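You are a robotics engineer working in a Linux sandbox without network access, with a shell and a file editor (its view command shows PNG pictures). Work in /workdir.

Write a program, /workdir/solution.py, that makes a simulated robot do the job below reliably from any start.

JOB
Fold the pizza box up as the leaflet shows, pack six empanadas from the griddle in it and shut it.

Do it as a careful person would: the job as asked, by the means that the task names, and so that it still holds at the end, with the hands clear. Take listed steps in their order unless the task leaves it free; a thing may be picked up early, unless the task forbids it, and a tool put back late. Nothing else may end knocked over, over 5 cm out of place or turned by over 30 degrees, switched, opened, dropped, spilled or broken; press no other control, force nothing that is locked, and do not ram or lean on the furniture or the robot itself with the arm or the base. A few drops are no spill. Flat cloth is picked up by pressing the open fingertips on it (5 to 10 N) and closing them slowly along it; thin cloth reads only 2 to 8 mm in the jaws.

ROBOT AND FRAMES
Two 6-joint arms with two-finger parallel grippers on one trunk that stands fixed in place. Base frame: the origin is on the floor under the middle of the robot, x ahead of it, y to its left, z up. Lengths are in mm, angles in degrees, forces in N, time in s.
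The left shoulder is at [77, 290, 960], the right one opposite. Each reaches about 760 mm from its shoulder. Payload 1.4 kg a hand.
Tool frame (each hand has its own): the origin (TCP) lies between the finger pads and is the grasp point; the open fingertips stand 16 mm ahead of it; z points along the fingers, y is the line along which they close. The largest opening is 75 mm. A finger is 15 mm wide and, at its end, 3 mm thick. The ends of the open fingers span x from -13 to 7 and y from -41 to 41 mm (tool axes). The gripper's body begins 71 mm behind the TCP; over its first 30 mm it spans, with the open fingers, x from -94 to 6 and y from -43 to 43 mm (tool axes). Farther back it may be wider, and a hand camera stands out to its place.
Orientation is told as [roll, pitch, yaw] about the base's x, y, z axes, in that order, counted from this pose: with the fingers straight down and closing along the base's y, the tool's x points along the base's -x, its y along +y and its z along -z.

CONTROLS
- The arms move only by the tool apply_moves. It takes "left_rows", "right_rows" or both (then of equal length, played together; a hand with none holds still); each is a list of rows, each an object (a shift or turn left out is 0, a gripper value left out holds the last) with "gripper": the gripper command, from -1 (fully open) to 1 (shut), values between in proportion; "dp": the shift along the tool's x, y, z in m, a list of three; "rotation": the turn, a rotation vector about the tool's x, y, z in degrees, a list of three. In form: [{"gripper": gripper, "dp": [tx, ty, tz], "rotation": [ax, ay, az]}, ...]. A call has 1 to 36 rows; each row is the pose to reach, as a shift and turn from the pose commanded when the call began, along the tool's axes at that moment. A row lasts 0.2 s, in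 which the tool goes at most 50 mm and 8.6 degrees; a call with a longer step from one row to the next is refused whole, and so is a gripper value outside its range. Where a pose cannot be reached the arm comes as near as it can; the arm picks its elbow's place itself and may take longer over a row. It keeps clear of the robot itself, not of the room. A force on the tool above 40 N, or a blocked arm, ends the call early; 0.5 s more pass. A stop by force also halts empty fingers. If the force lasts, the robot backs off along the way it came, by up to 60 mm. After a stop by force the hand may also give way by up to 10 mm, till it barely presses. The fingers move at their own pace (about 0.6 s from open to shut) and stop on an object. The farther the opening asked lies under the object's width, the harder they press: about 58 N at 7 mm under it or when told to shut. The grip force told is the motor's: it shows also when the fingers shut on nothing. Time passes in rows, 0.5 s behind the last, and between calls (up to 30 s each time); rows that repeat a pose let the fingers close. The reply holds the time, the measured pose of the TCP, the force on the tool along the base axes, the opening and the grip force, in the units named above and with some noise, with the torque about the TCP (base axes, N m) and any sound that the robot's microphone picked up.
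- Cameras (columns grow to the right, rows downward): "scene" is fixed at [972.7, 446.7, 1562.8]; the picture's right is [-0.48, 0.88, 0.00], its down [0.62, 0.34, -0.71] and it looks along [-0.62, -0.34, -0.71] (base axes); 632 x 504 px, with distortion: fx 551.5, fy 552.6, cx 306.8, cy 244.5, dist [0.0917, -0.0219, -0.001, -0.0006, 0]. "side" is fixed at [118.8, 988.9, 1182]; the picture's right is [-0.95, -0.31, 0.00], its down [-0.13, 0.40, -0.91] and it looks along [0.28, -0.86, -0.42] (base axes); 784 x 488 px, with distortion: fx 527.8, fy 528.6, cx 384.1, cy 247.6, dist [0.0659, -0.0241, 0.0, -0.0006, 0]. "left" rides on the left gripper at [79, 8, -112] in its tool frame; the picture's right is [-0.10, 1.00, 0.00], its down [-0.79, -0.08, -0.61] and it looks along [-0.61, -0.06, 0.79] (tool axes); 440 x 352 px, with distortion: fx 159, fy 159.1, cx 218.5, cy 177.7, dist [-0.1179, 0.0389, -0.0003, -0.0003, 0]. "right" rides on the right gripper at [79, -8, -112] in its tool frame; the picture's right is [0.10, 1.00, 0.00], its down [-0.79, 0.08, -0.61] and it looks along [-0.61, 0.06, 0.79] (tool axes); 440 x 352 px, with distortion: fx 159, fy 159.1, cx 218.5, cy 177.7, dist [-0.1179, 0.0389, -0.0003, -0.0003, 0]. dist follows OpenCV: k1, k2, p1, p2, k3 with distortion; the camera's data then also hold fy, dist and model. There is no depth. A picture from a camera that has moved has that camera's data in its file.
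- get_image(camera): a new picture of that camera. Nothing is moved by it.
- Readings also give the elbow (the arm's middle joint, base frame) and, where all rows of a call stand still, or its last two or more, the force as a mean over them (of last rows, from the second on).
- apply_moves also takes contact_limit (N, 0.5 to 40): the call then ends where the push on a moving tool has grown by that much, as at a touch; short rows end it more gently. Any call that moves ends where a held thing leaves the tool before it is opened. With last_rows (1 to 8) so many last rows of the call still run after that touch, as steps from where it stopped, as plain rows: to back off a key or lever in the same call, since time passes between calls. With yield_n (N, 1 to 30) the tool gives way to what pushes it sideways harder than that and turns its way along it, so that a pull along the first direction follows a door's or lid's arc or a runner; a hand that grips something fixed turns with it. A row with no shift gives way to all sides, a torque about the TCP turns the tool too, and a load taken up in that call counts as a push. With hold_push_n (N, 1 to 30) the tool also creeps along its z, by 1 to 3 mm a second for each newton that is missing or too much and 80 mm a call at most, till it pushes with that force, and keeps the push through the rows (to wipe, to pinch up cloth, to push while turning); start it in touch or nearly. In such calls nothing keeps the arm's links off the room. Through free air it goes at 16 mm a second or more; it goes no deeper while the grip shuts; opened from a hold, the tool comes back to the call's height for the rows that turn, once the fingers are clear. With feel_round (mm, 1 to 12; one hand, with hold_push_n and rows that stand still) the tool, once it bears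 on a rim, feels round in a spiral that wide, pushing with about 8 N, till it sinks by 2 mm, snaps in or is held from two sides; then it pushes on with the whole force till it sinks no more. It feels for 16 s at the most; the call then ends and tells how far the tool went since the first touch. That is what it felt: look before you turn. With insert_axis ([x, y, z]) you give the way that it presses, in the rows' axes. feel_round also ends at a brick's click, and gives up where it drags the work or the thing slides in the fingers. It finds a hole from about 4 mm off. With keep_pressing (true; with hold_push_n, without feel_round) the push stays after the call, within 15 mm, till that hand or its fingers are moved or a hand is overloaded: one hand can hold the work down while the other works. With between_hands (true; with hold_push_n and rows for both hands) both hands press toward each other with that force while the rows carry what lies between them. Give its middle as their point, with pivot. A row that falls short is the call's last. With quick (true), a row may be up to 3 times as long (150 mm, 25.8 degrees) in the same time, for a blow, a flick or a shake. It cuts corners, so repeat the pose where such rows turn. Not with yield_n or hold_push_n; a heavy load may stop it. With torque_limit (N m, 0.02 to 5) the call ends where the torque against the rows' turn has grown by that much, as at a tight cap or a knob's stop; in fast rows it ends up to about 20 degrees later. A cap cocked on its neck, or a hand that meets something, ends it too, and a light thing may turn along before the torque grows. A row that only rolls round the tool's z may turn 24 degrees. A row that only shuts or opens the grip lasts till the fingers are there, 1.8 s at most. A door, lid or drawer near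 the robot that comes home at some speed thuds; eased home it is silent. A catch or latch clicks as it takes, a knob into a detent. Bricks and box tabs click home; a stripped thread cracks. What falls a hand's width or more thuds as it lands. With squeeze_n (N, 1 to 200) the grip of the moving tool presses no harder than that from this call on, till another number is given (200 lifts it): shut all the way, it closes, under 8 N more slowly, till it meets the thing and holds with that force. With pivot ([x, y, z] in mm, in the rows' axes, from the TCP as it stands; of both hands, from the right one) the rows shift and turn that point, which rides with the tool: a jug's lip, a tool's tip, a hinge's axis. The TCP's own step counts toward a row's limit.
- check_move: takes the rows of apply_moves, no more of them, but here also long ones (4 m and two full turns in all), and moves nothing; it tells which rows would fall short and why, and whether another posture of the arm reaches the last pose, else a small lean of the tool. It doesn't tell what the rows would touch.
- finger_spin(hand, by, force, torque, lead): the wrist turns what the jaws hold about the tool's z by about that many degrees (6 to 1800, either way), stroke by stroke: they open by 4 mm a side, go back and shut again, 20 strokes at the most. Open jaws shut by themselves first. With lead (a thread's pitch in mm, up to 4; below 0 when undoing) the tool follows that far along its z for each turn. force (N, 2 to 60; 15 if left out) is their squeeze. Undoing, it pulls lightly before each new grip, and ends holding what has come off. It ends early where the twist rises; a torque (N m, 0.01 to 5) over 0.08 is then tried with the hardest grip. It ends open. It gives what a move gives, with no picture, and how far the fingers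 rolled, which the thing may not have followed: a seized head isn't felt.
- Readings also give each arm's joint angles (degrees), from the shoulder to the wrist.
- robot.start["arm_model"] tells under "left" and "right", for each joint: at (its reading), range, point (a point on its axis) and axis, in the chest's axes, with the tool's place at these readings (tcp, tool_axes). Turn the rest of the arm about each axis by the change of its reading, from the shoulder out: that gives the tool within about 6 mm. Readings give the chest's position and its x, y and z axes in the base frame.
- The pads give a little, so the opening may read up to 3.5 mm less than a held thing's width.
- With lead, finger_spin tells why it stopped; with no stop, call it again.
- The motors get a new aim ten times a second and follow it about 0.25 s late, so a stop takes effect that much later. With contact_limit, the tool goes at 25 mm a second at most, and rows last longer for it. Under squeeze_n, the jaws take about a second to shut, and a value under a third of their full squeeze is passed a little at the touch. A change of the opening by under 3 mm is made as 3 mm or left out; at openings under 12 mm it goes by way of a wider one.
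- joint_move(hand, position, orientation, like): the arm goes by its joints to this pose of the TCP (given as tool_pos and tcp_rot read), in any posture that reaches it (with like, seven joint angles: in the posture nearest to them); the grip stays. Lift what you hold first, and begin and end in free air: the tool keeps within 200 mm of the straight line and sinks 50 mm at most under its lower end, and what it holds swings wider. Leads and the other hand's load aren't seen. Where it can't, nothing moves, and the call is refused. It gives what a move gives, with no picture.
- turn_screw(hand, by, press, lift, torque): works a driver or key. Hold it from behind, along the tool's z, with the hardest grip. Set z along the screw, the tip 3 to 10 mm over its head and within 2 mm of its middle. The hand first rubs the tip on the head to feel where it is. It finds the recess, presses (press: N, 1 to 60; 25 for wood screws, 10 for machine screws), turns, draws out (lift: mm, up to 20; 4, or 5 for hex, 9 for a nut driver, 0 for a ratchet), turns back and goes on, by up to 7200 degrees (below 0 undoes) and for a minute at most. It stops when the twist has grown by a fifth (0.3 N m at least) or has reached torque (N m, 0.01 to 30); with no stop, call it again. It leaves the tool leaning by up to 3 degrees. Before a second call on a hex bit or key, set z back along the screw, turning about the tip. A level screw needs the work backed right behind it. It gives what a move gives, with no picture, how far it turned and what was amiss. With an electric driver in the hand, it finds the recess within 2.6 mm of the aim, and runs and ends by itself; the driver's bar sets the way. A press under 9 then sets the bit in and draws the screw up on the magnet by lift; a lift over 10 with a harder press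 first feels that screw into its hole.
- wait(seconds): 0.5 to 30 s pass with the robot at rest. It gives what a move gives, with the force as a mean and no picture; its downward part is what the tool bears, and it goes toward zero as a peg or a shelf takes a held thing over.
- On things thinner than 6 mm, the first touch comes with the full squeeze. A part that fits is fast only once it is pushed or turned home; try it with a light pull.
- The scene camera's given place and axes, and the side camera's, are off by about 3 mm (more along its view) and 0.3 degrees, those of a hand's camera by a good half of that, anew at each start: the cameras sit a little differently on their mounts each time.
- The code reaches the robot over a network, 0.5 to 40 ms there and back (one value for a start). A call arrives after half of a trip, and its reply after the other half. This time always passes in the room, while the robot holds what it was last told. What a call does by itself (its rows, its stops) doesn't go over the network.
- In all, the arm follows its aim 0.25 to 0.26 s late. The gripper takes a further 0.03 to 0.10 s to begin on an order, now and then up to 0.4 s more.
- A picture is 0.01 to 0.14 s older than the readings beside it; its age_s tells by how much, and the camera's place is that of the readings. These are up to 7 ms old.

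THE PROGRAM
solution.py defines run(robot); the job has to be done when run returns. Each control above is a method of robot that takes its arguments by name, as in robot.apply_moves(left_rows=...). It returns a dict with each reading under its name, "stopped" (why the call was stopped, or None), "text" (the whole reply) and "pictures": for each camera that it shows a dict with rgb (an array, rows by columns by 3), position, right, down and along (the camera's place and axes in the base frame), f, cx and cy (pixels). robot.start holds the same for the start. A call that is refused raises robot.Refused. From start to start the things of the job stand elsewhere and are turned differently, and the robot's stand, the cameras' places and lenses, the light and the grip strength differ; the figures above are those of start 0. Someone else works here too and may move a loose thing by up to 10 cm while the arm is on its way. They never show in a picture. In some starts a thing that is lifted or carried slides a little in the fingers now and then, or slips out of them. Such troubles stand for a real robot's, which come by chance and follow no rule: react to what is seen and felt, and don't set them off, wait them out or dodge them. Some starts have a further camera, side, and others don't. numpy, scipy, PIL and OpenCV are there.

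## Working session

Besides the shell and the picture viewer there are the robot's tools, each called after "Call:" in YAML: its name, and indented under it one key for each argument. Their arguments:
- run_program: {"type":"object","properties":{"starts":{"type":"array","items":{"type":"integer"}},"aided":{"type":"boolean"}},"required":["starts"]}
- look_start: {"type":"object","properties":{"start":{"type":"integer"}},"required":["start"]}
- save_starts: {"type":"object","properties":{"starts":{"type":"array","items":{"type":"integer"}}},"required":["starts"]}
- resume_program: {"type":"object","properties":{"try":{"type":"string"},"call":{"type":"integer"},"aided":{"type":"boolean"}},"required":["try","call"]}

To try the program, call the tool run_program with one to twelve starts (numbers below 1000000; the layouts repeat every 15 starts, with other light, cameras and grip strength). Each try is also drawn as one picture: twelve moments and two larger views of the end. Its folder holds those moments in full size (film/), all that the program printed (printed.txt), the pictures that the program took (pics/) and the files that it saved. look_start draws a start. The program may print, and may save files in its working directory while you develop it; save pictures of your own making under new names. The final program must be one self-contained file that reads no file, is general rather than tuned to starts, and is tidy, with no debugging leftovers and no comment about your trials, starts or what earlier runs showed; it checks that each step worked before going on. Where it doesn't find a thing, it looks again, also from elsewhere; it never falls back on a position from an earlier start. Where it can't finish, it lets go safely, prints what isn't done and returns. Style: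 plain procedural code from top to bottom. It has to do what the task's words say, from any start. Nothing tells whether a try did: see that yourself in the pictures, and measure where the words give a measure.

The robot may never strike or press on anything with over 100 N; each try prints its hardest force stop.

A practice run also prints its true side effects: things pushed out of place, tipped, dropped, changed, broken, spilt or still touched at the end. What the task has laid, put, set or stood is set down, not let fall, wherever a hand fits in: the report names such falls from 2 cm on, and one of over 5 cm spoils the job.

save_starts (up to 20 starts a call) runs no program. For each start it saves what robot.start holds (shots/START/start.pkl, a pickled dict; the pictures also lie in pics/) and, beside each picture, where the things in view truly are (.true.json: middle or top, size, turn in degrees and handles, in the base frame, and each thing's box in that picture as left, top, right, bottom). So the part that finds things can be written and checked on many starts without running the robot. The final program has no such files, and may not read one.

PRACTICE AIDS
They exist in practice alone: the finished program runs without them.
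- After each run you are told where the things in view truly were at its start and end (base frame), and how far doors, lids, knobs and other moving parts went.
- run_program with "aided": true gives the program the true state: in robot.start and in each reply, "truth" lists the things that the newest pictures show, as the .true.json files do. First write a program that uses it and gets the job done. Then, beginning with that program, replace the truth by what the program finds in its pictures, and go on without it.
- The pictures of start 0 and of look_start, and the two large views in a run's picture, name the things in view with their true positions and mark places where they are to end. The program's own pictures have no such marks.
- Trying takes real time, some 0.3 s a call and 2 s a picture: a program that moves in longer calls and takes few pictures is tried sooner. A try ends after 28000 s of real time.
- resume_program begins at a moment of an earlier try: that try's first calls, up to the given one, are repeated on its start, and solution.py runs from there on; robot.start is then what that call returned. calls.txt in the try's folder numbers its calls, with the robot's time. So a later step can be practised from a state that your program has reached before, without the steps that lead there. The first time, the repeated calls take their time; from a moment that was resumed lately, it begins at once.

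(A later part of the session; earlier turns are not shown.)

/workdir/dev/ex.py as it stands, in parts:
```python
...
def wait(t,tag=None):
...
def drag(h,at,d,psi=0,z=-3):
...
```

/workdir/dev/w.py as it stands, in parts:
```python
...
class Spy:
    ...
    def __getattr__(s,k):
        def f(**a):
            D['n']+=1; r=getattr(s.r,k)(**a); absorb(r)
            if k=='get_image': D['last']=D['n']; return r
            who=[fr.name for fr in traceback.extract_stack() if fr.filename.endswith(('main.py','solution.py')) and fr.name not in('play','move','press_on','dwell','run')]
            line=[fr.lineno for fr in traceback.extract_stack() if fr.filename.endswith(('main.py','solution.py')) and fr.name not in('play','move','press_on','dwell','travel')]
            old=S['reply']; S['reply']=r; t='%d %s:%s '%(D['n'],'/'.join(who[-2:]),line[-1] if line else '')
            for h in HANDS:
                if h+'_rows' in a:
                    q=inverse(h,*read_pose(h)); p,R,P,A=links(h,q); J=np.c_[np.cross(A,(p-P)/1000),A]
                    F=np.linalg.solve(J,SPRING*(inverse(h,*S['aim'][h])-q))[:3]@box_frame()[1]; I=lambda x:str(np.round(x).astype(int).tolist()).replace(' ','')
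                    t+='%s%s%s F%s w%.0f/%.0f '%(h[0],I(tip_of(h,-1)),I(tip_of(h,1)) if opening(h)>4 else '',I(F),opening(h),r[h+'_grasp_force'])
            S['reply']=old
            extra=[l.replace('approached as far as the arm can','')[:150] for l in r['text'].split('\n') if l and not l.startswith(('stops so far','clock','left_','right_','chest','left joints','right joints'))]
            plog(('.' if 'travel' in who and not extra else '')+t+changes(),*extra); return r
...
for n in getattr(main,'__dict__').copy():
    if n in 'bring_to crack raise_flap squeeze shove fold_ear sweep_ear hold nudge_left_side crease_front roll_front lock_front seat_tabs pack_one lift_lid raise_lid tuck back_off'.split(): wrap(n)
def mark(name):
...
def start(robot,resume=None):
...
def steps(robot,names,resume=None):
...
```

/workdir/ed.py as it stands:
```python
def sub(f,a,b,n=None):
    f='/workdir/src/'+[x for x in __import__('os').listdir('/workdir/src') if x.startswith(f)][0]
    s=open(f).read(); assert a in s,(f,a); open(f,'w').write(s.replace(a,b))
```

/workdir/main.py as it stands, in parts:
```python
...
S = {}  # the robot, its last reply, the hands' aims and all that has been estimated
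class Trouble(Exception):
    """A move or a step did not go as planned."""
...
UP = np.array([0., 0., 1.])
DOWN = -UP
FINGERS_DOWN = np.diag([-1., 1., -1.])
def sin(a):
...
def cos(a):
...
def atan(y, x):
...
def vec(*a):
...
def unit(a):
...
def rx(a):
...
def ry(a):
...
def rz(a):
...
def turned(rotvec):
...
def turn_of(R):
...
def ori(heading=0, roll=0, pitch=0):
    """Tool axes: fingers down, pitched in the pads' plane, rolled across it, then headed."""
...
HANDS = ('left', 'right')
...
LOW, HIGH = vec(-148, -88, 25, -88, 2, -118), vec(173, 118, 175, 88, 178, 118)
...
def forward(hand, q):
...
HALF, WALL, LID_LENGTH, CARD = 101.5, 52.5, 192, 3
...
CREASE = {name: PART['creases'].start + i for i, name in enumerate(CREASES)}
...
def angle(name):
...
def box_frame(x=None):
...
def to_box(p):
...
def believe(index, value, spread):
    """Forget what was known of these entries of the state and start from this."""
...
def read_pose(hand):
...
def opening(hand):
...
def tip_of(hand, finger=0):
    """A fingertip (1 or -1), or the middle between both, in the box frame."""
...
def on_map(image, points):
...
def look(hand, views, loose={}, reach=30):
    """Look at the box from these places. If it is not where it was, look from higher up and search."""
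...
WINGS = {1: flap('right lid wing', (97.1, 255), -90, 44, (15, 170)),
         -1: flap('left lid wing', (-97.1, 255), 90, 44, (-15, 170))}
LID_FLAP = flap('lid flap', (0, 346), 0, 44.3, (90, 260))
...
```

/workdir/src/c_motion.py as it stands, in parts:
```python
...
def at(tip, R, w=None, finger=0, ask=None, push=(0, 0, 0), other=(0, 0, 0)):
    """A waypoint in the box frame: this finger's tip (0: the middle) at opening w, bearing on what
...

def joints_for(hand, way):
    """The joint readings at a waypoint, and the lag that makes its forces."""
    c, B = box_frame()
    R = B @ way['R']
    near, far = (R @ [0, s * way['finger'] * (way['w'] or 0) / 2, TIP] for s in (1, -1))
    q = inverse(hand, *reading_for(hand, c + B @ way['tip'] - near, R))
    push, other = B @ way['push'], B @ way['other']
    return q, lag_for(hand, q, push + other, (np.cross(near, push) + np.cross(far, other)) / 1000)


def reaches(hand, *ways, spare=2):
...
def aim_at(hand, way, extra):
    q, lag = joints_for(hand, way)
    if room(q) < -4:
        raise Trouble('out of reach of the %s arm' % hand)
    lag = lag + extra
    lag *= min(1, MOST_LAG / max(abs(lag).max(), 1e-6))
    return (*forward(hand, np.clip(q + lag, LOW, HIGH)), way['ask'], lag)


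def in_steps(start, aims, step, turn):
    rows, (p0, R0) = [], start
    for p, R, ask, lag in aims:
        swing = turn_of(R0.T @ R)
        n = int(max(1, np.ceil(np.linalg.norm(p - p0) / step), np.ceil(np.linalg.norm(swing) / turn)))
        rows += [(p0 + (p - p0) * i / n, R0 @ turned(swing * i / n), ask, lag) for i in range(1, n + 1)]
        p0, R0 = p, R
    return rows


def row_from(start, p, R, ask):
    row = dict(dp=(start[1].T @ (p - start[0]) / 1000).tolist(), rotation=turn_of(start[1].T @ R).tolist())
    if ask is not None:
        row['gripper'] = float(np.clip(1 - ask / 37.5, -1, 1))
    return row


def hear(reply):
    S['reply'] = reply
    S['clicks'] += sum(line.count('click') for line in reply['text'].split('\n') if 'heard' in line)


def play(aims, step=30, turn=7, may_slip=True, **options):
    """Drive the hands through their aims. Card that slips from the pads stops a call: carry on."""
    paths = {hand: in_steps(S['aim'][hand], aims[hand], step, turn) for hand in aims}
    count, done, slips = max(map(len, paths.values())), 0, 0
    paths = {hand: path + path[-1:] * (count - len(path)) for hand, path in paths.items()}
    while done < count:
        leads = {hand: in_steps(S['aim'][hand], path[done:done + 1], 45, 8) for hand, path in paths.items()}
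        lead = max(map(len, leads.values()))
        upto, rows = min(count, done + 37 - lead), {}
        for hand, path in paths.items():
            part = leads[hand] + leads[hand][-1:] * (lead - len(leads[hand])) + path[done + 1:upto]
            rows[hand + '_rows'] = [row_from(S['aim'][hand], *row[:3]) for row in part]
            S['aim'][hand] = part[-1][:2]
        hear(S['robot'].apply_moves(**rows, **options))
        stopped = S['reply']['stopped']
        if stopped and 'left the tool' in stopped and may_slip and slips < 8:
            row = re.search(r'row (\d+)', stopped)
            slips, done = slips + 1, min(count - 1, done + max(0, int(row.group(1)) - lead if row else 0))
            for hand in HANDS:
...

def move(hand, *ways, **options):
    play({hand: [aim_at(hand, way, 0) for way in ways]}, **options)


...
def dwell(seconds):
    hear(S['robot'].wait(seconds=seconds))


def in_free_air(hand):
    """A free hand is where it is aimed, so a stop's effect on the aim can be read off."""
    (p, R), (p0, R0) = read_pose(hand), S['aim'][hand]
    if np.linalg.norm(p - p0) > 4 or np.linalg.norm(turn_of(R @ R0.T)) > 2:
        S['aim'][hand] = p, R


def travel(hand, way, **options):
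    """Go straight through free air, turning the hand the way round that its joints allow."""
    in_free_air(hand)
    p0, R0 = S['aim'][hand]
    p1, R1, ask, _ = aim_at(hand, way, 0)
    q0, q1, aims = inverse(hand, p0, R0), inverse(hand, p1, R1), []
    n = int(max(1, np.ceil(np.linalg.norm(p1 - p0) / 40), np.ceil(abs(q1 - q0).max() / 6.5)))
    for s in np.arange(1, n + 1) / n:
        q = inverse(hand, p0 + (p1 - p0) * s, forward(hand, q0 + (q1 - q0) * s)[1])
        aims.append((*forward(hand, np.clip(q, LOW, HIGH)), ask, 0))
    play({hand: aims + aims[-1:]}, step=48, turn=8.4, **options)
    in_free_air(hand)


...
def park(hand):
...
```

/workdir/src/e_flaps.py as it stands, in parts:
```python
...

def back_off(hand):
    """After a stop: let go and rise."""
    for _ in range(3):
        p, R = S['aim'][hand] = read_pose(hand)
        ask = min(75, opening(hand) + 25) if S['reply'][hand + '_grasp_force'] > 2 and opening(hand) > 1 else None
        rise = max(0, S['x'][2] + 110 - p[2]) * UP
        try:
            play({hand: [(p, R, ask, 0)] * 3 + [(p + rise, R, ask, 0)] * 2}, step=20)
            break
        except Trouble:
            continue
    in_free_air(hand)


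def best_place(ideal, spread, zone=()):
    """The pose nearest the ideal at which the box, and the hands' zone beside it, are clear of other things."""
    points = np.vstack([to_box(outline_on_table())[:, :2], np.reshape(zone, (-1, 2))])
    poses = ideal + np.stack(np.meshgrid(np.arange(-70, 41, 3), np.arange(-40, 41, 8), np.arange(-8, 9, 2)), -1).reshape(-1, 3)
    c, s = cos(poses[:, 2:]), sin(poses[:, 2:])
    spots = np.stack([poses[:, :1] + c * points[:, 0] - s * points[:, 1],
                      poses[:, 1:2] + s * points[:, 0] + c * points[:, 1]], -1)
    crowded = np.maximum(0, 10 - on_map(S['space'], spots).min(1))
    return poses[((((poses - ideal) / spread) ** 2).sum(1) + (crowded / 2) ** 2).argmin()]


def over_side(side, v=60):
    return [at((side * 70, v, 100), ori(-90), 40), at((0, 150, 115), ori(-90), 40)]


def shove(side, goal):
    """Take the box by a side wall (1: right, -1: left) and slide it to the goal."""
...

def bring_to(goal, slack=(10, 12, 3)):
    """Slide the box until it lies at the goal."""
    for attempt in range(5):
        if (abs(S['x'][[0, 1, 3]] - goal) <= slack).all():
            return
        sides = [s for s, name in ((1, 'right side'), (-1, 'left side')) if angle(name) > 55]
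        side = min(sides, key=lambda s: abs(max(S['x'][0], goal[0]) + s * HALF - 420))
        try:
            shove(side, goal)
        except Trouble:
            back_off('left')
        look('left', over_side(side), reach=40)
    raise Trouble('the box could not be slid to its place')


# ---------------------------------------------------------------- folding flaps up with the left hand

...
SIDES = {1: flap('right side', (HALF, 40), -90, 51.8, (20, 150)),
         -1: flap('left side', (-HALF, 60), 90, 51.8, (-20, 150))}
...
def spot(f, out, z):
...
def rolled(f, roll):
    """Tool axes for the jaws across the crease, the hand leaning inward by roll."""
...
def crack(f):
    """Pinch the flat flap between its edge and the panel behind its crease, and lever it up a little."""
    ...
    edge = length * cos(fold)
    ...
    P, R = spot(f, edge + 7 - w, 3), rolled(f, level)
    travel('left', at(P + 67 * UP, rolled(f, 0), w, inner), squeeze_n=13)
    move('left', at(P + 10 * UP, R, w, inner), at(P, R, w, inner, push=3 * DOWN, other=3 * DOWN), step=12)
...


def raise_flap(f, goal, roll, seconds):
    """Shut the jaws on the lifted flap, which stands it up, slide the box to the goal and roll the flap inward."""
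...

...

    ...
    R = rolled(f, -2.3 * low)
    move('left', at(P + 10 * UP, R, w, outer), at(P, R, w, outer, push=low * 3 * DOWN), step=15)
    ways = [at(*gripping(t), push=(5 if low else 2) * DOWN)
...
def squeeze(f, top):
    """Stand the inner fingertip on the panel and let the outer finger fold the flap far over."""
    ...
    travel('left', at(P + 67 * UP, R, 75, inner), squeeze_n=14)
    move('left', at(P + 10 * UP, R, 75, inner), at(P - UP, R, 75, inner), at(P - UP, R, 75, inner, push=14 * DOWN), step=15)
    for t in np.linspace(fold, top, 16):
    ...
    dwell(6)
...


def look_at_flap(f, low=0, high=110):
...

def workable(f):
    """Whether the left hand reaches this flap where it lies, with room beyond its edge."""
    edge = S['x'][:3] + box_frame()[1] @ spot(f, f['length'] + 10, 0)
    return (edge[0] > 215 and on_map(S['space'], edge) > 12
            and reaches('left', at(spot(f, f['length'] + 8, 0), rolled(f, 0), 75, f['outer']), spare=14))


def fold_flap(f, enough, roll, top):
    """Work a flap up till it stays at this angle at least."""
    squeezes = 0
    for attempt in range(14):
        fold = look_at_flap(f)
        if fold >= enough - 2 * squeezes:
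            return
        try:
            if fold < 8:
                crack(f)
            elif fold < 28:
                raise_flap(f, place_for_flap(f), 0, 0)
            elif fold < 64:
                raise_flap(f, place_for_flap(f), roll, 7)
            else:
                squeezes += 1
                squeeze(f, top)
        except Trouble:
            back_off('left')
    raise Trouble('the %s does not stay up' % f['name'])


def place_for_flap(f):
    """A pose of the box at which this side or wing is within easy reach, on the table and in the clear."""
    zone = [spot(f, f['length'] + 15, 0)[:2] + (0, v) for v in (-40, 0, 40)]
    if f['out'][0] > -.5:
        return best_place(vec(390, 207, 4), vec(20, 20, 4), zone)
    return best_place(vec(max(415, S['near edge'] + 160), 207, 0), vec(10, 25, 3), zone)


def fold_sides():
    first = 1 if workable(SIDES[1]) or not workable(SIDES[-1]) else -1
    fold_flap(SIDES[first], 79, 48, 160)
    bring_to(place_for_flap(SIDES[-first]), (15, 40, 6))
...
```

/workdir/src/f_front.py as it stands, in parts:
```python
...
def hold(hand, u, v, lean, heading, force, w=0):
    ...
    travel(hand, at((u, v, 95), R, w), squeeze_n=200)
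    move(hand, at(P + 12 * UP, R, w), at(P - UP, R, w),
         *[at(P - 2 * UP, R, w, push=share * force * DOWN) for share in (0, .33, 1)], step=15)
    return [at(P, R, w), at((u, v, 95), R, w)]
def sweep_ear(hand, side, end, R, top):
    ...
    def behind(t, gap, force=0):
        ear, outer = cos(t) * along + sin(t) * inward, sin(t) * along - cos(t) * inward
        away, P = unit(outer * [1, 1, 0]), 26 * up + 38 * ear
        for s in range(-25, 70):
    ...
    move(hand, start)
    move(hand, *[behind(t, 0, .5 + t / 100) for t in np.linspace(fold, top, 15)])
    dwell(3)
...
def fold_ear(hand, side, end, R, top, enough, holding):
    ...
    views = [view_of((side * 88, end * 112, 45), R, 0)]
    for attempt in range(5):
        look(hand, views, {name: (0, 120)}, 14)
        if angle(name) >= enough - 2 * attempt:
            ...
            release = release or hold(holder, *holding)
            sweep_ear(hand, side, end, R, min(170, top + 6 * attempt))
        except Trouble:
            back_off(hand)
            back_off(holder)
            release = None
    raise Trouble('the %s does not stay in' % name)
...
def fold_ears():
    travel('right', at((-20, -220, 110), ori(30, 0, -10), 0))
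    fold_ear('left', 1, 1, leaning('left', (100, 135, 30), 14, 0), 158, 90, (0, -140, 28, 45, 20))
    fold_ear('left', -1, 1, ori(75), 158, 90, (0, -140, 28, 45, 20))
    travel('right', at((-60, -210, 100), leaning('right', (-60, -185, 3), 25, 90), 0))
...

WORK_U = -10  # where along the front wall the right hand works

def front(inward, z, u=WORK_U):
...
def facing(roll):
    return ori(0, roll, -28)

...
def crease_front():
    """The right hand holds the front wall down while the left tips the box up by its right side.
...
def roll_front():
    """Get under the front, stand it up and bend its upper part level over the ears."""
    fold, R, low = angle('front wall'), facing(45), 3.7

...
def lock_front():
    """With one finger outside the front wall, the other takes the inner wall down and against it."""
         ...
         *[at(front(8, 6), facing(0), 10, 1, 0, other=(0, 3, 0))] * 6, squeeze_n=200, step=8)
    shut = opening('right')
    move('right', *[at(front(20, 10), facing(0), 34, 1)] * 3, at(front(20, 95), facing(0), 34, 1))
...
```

```bash
cd /workdir; python3 - <<'E'
from ed import sub
import re
s=open('src/c_motion.py').read()
a=s.index('def in_steps'); b=s.index('def move(hand')
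s=s[:a]+'''def in_steps(start, aims, step, turn):
    rows, (p0, R0) = [], start
    for p, R, ask in aims:
        swing = turn_of(R0.T @ R)
        n = int(max(1, np.ceil(np.linalg.norm(p - p0) / step), np.ceil(np.linalg.norm(swing) / turn)))
        rows += [(p0 + (p - p0) * i / n, R0 @ turned(swing * i / n), ask) for i in range(1, n + 1)]
        p0, R0 = p, R
    return rows


def row_from(start, p, R, ask):
    row = dict(dp=(start[1].T @ (p - start[0]) / 1000).tolist(), rotation=turn_of(start[1].T @ R).tolist())
    if ask is not None:
        row['gripper'] = float(np.clip(1 - ask / 37.5, -1, 1))
    return row


def call(control, **arguments):
    """Use a control of the robot. Returns why it stopped early, if it did."""
    try:
        reply = S['reply'] = getattr(S['robot'], control)(**arguments)
    except S['robot'].Refused as refusal:
        return 'refused: %s' % refusal
    S['clicks'] += sum(line.count('click') for line in reply['text'].split('\\n') if 'heard' in line)
    return reply['stopped'] or ('a move fell short' if 'out of reach' in reply['text'] else None)


def take_aim(hand, p, R):
    """A stop leaves it unknown where a loaded hand is aimed, so give it its aim outright."""
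    angles = Rotation.from_matrix(R @ FINGERS_DOWN).as_euler('xyz', degrees=True)
    for _ in range(3):
        if not call('joint_move', hand=hand, position=p.tolist(), orientation=angles.tolist(),
                    like=S['reply'][hand + '_joint angles']):
            S['aim'][hand] = p, R
            return
    S['aim'][hand] = read_pose(hand)


def play(aims, step=30, turn=7, may_slip=True, **options):
    """Drive the hands through their aims. Card that slips from the pads stops a call: carry on."""
    paths = {hand: in_steps(S['aim'][hand], aims[hand], step, turn) for hand in aims}
    count, done, slips = max(map(len, paths.values())), 0, 0
    paths = {hand: path + path[-1:] * (count - len(path)) for hand, path in paths.items()}
    while done < count:
        rows = {hand + '_rows': [row_from(S['aim'][hand], *row) for row in path[done:done + 36]]
                for hand, path in paths.items()}
        stopped = call('apply_moves', **rows, **options)
        if not stopped:
            done = min(count, done + 36)
            S['aim'].update({hand: path[done - 1][:2] for hand, path in paths.items()})
        elif 'left the tool' in stopped and may_slip and slips < 8:
            row = re.search(r'row (\\d+)', stopped)
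            slips, done = slips + 1, min(count, done + (int(row.group(1)) if row else 36)) - 1
            for hand in sorted(HANDS, key=paths.__contains__):
                take_aim(hand, *(paths[hand][done][:2] if hand in paths else S['aim'][hand]))
        else:
            S['aim'].update({hand: read_pose(hand) for hand in HANDS})
            raise Trouble(stopped)


'''+s[b:]
s=s.replace("    return (*forward(hand, np.clip(q + lag, LOW, HIGH)), way['ask'], lag)","    return (*forward(hand, np.clip(q + lag, LOW, HIGH)), way['ask'])")
s=s.replace("    hear(S['robot'].wait(seconds=seconds))","    call('wait', seconds=seconds)")
a=s.index('def in_free_air'); b=s.index('def travel')
s=s[:a]+s[b:]
s=s.replace("    in_free_air(hand)\n","").replace("p1, R1, ask, _ = aim_at","p1, R1, ask = aim_at").replace("LOW, HIGH)), ask, 0))","LOW, HIGH)), ask))")
s=s.replace('''def joints_for(hand, way):''','''def landing(way):
    """Waypoints that come down slowly onto this one, so that the touch is no blow."""
    return [dict(way, tip=way['tip'] + height * UP, push=0 * UP, other=0 * UP) for height in (15, 8, 4, 1, -2)] + [way]


def joints_for(hand, way):''')
open('src/c_motion.py','w').write(s)

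s=open('src/e_flaps.py').read()
a=s.index('def back_off'); b=s.index('def best_place')
s=s[:a]+'''def back_off():
    """After a stop: let go with both hands and rise."""
    for hand in HANDS:
        for _ in range(3):
            take_aim(hand, *read_pose(hand))
            p, R = S['aim'][hand]
            ask = min(75, opening(hand) + 25) if opening(hand) > 1 else None
            rise = max(0, S['x'][2] + 110 - p[2]) * UP
            try:
                play({hand: [(p, R, ask)] * 3 + [(p + rise, R, ask)] * 2}, step=15)
                break
            except Trouble:
                continue


'''+s[b:]
s=s.replace("back_off('left')","back_off()")
a=s.index('def bring_to'); b=s.index("# ---------------------------------------------------------------- folding flaps")
s=s[:a]+'''def drag(goal):
    """Press the open fingers on the flat blank and draw it some way toward the goal."""
    shift, turn = to_box(vec(*goal[:2], S['x'][2])), goal[2] - S['x'][3]
    share = min(1, 90 / max(1, np.linalg.norm(shift)), 25 / max(1, abs(turn)))
    P = vec(0, 70, 3) + np.clip(to_box(vec(380, 250, S['x'][2])) - (0, 70, 0), (-60, -90, 0), (60, 90, 0))
    Q, R = share * shift + rz(share * turn) @ P, ori(-S['x'][3] - share * turn / 2)
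    A, pull = rz(share * turn) @ R, 5 * unit(Q - P)
    travel('left', at(P + 70 * UP, R, 75))
    move('left', *landing(at(P, R, 75, push=6 * DOWN)), at(P, R, 75, push=12 * DOWN))
    move('left', at(P, R, 75, push=12 * DOWN + pull), at(Q, A, 75, push=12 * DOWN + pull), step=8, turn=2)
    Q = vec(*tip_of('left')[:2], 3)
    move('left', at(Q, A, 75, push=12 * DOWN), at(Q, A, 75), at(Q + 90 * UP, A, 75), step=15)
    S['x'][:2] += (box_frame()[1] @ (Q - rz(share * turn) @ P))[:2]
    S['x'][3] += share * turn


def bring_to(goal, slack=(10, 12, 3)):
    """Slide the box until it lies at the goal."""
    for attempt in range(8):
        sides = [s for s, name in ((1, 'right side'), (-1, 'left side')) if angle(name) > 55]
        if (abs(S['x'][[0, 1, 3]] - goal) <= (slack if sides else (20, 40, 10))).all():
            return
        try:
            if sides:
                shove(min(sides, key=lambda s: abs(max(S['x'][0], goal[0]) + s * HALF - 420)), goal)
            else:
                drag(goal)
        except Trouble:
            back_off()
        look('left', OVER_TRAY, reach=45)
    raise Trouble('the box could not be slid to its place')


'''+s[b:]
s=s.replace('''def over_side(side, v=60):
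    return [at((side * 70, v, 100), ori(-90), 40), at((0, 150, 115), ori(-90), 40)]
''','''OVER_TRAY = [at((0, 60, 110), ori(-90), 40), at((0, 150, 115), ori(-90), 40)]
''')
a=s.index("    travel('left', at(P + 67 * UP, rolled(f, 0), w, inner), squeeze_n=13)"); b=s.index("def raise_flap")
s=s[:a]+'''    travel('left', at(P + 67 * UP, rolled(f, 0), w, inner), squeeze_n=15)
    move('left', *landing(at(P, R, w, inner, push=3 * DOWN, other=3 * DOWN)))
    move('left', *[at(tip_of('left', inner), R, w - 8, inner, push=5 * DOWN, other=1.5 * DOWN - 1.5 * out)] * 3)
    P = tip_of('left', inner)
    move('left', at(P, R, w - 8, inner, push=12 * DOWN, other=3 * DOWN - 2 * out),
         at(P, R, w - 8, inner, push=18 * DOWN, other=4 * DOWN - 3 * out),
         at(P, R, w - 9, inner, ask=0, push=18 * DOWN, other=4 * DOWN - 6 * out))
    P, behind, ways = tip_of('left', inner), opening('left') - edge, []
    for t in range(3, 40, 3):
        x, z = behind + length * cos(max(t, fold)), length * sin(t)
        R, P = rolled(f, level + atan(z, x)), P - .6 * out
        ways.append(at(P, R, np.hypot(x, z), inner, ask=0, push=18 * DOWN, other=-8 * out))
    move('left', *ways, turn=8.5)
    P = tip_of('left', inner)
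    move('left', at(P, R, 75, inner, push=5 * DOWN), at(P - 8 * out + 6 * UP, rolled(f, 15), 75, inner),
         at(P - 8 * out + 67 * UP, rolled(f, 0), 75, inner), turn=8)


'''+s[b:]
s=s.replace("move('left', at(P + 10 * UP, R, w, outer), at(P, R, w, outer, push=low * 3 * DOWN), step=15)","move('left', *landing(at(P, R, w, outer, push=low * 3 * DOWN)))")
s=s.replace("move('left', at(P + 10 * UP, R, 75, inner), at(P - UP, R, 75, inner), at(P - UP, R, 75, inner, push=14 * DOWN), step=15)","move('left', *landing(at(P, R, 75, inner, push=6 * DOWN)), at(P, R, 75, inner, push=14 * DOWN))")
a=s.index('def workable')
s=s[:a]+'''def workable(f):
    """Whether the left hand reaches this flap where the box lies, with room beyond its edge."""
    edge = S['x'][:3] + box_frame()[1] @ spot(f, f['length'] + 10, 0)
    return (edge[0] > 215 and S['x'][0] > max(285, S['near edge'] + 80) and on_map(S['space'], edge) > 12
            and reaches('left', at(spot(f, f['length'] + 8, 0), rolled(f, 0), 75, f['outer']), spare=22))


def place_for_flap(f):
    """A pose of the box at which this flap is within easy reach, on the table and in the clear."""
    zone = [spot(f, f['length'] + 15, 0)[:2] + (0, v) for v in (-40, 0, 40)]
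    y = 207 if f['hinge'][1] < HALF else 75
    if f['out'][0] > -.5:
        return best_place(vec(385, y, 4), vec(20, 20, 4), zone)
    return best_place(vec(max(415, S['near edge'] + 160), y, 0), vec(10, 25, 3), zone)


def fold_flap(f, enough, roll, top):
    """Work a flap up till it stays at this angle at least."""
    squeezes = moves = 0
    for attempt in range(24):
        fold = look_at_flap(f)
        if fold >= enough - 2 * squeezes:
            return
        try:
            if not workable(f) and moves <= attempt / 3:
                moves += 1
                bring_to(place_for_flap(f))
            elif fold < 9:
                crack(f)
            elif fold < 28:
                raise_flap(f, place_for_flap(f), 0, 0)
            elif fold < 62:
                raise_flap(f, place_for_flap(f), roll, 7)
            else:
                squeezes += 1
                squeeze(f, top)
        except Trouble:
            back_off()
    raise Trouble('the %s does not stay up' % f['name'])


def fold_sides():
    first = 1 if workable(SIDES[1]) or not workable(SIDES[-1]) else -1
    for side in (first, -first):
        if side != first:
            bring_to(place_for_flap(SIDES[side]), (15, 40, 6))
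        fold_flap(SIDES[side], 76 - 2 * side, 48, 160)
'''
open('src/e_flaps.py','w').write(s)

s=open('src/f_front.py').read()
s=s.replace('''    move(hand, at(P + 12 * UP, R, w), at(P - UP, R, w),
         *[at(P - 2 * UP, R, w, push=share * force * DOWN) for share in (0, .33, 1)], step=15)''','''    move(hand, *landing(at(P - 2 * UP, R, w)), *[at(P - 2 * UP, R, w, push=share * force * DOWN) for share in (.25, .6, 1)])''')
s=s.replace("away, P = unit(outer * [1, 1, 0]), 26 * up + 38 * ear","away, P = unit(outer * [1, 1, 0]), 22 * up + np.interp(t, [40, 110], [46, 38]) * ear")
s=s.replace("move(hand, *[behind(t, 0, .5 + t / 100) for t in np.linspace(fold, top, 15)])","move(hand, *[behind(t, np.interp(t, [50, 100], [-7, 0]), 2) for t in np.linspace(fold, top, 18)])")
s=s.replace('''            back_off(hand)
            back_off(holder)
''','''            back_off()
''').replace("    for attempt in range(5):\n        look(hand, views","    for attempt in range(8):\n        look(hand, views")
s=s.replace("14, 0), 158, 90,","14, 0), 168, 89,").replace("ori(75), 158, 90,","ori(75), 158, 89,").replace("min(170, top + 6 * attempt)","min(175, top + 6 * attempt)")
s=s.replace("WORK_U = -10 ","WORK_U = -30 ").replace("return ori(0, roll, -28)","return ori(0, roll, -33)").replace("facing(45), 3.7","facing(45), 6")
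a=s.index("    shut = opening('right')")
s=s[:a]+'''    if opening('right') > 12:
        raise Trouble('the inner wall did not go down')


def seat_tabs():
    """The left hand presses on the wall's top while the right one eases its pinch, so that the tabs go home."""
    R, A, clicks = facing(0), rx(-8) @ ry(5) @ ori(70), S['clicks']
    travel('left', at((70, 0, 130), A, 0), squeeze_n=200)
    for inward in (6, 10, 2, 13):
        P = front(inward, 56, 84)
        travel('left', at(P + 40 * UP, A, 0))
        move('left', *landing(at(P, A, 0, push=4 * DOWN)))
        P = vec(*tip_of('left')[:2], 55)
        move('left', *[at(P, A, 0, push=force * DOWN) for force in (9, 14, 19, 24, 24)])
        if tip_of('left')[2] > 45:
            for _ in range(3):
                move('right', *[at(front(3.3, 8), R, 24)] * 5)
                if S['clicks'] >= clicks + 2:
                    move('right', at(front(3.3, 100), R, 30), step=15)
                    move('left', at(P, A, 0), at(P + 60 * UP, A, 0), step=15)
                    return
                move('right', *[at(front(3.3, 8), R, 8, ask=0)] * 5)
        move('left', at(tip_of('left'), A, 0), at(P + 40 * UP, A, 0), step=15)
    raise Trouble('the tabs did not click home')


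def fold_front():
    release = crease_front()
    look('right', [at(front(-70, 105), facing(20), 0)], {'front wall': (8, 20)}, 10)
    roll_front()
    lock_front()
    move('left', *release)
    seat_tabs()
    for name in ('front wall', 'wall top', 'inner wall', 'left front ear', 'right front ear', 'left side', 'right side'):
        believe(CREASE[name], 90, 1)
    park('right')
    look('left', OVER_TRAY)
'''
s=s.replace("fold, R, low = angle('front wall'),","fold, R, low = max(8, angle('front wall')),")
open('src/f_front.py','w').write(s)
E
sed -i "s/'pack_one lift_lid/'drag pack_one lift_lid/; s/bring_to crack raise_flap/drag bring_to crack raise_flap/" dev/w.py
sed -i "s/not in('play','move','press_on','dwell'/not in('play','move','call','press_on','dwell'/g" dev/w.py
sed -i "s/def wait(s,seconds)/Refused=KeyError\n    def joint_move(s,**k): return rep()\n    def wait(s,seconds)/; s/not in('play','move','press_on','aim_at')/not in('play','move','call','press_on','aim_at')/" dry
./build; ./dry 098_start6 survey fold_sides to_work_place fold_ears fold_front; ./dry 098_start0 fold_ears fold_front
```

```text
fold_sides calls 69, 153 s, pictures 22 box [414. 207.   0.]
to_work_place calls 85, 190 s, pictures 34 box [393. 207.   6.]
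fold_ears calls 124, 286 s, pictures 42 box [393. 207.   6.]
fold_front calls 164, 374 s, pictures 46 box [393. 207.   6.]
/raise_flap:979/most_roll:925/reaches:560/<genexpr>:560/joints_for:556 loaded room left -7 [ 11.  68.  68.  95.  83. -82.]
fold_ears:1137/fold_ear:1115/sweep_ear:1098 gap 27 [array([  73., -130.,   42.]), array([ -71., -192.,   18.])]
fold_ears:1137/fold_ear:1115/sweep_ear:1100 gap 27 [array([  77., -139.,   42.]), array([ -71., -192.,   18.])]
fold_ears:1139/fold_ear:1115/sweep_ear:1097 shelf 11 [array([397., 260., 757.]), array([256.,  44., 778.])]
fold_front:1256/crease_front:1183/nudge_left_side:1172 gap 27 [array([-96.,  60.,  54.]), array([ -17., -134.,   18.])]
fold_front:1261/seat_tabs:1239/travel:657 card left inner wall -1 
fold_front:1261/seat_tabs:1247 gap 27 [array([ 88., -96.,  71.]), array([-39., -99., 113.])]
fold_front:1261/seat_tabs:1248 gap 27 [array([ 88., -96.,  71.]), array([-39., -99., 113.])]
fold_front calls 40, 89 s, pictures 4 box [384. 219.   2.]
fold_front:1256/crease_front:1183/nudge_left_side:1172 gap 25 [array([-97.,  56.,  53.]), array([ -17., -120.,   25.])]
fold_front:1261/seat_tabs:1239/travel:657 card left inner wall -1 
fold_front:1261/seat_tabs:1247 gap 18 [array([ 87., -94.,  74.]), array([-40., -86., 122.])]
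fold_front:1261/seat_tabs:1248 gap 18 [array([ 87., -94.,  74.]), array([-40., -86., 122.])]
```

```bash
cd /workdir; python3 - <<'E'
from ed import sub
sub('f','''                    move('right', at(front(3.3, 100), R, 30), step=15)
                    move('left', at(P, A, 0), at(P + 60 * UP, A, 0), step=15)
''','''                    move('left', at(P, A, 0), at(P + 30 * UP, A, 0), at((70, 20, 130), A, 0), step=25)
                    move('right', at(front(3.3, 100), R, 30), step=15)
''')
open('src/g_lid.py','w').write('''

# ---------------------------------------------------------------- the lid

def fold_lid_flaps():
    """Stand the wings upright. The front flap is left springy, so that it will clamp the shut lid."""
    for f in (WINGS[1], WINGS[-1]):
        bring_to(place_for_flap(f), (15, 25, 6))
        fold_flap(f, 87, 55, 165)
    fold_flap(LID_FLAP, 50, 8, 110)
''')
E
./build; ./dry 098_start0 fold_ears fold_front fold_lid_flaps
cat > solution.py <<'E'
import sys; sys.path.insert(0,'/workdir/dev')
from w import *
def run(robot): steps(robot,['find_blank','survey','fold_sides','to_work_place','fold_ears','fold_front','fold_lid_flaps'])
E
```

```text
fold_front calls 40, 89 s, pictures 4 box [384. 219.   2.]
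fold_lid_flaps calls 140, 303 s, pictures 36 box [384.  75.   4.]
fold_front:1256/crease_front:1183/nudge_left_side:1172 gap 25 [array([-97.,  56.,  53.]), array([ -17., -120.,   25.])]
fold_front:1261/seat_tabs:1239/travel:657 card left inner wall -1 
/raise_flap:979/most_roll:925/reaches:560/<genexpr>:560/joints_for:556 loaded room left -8 [  1.  72.  66.  96.  87. -90.]
```

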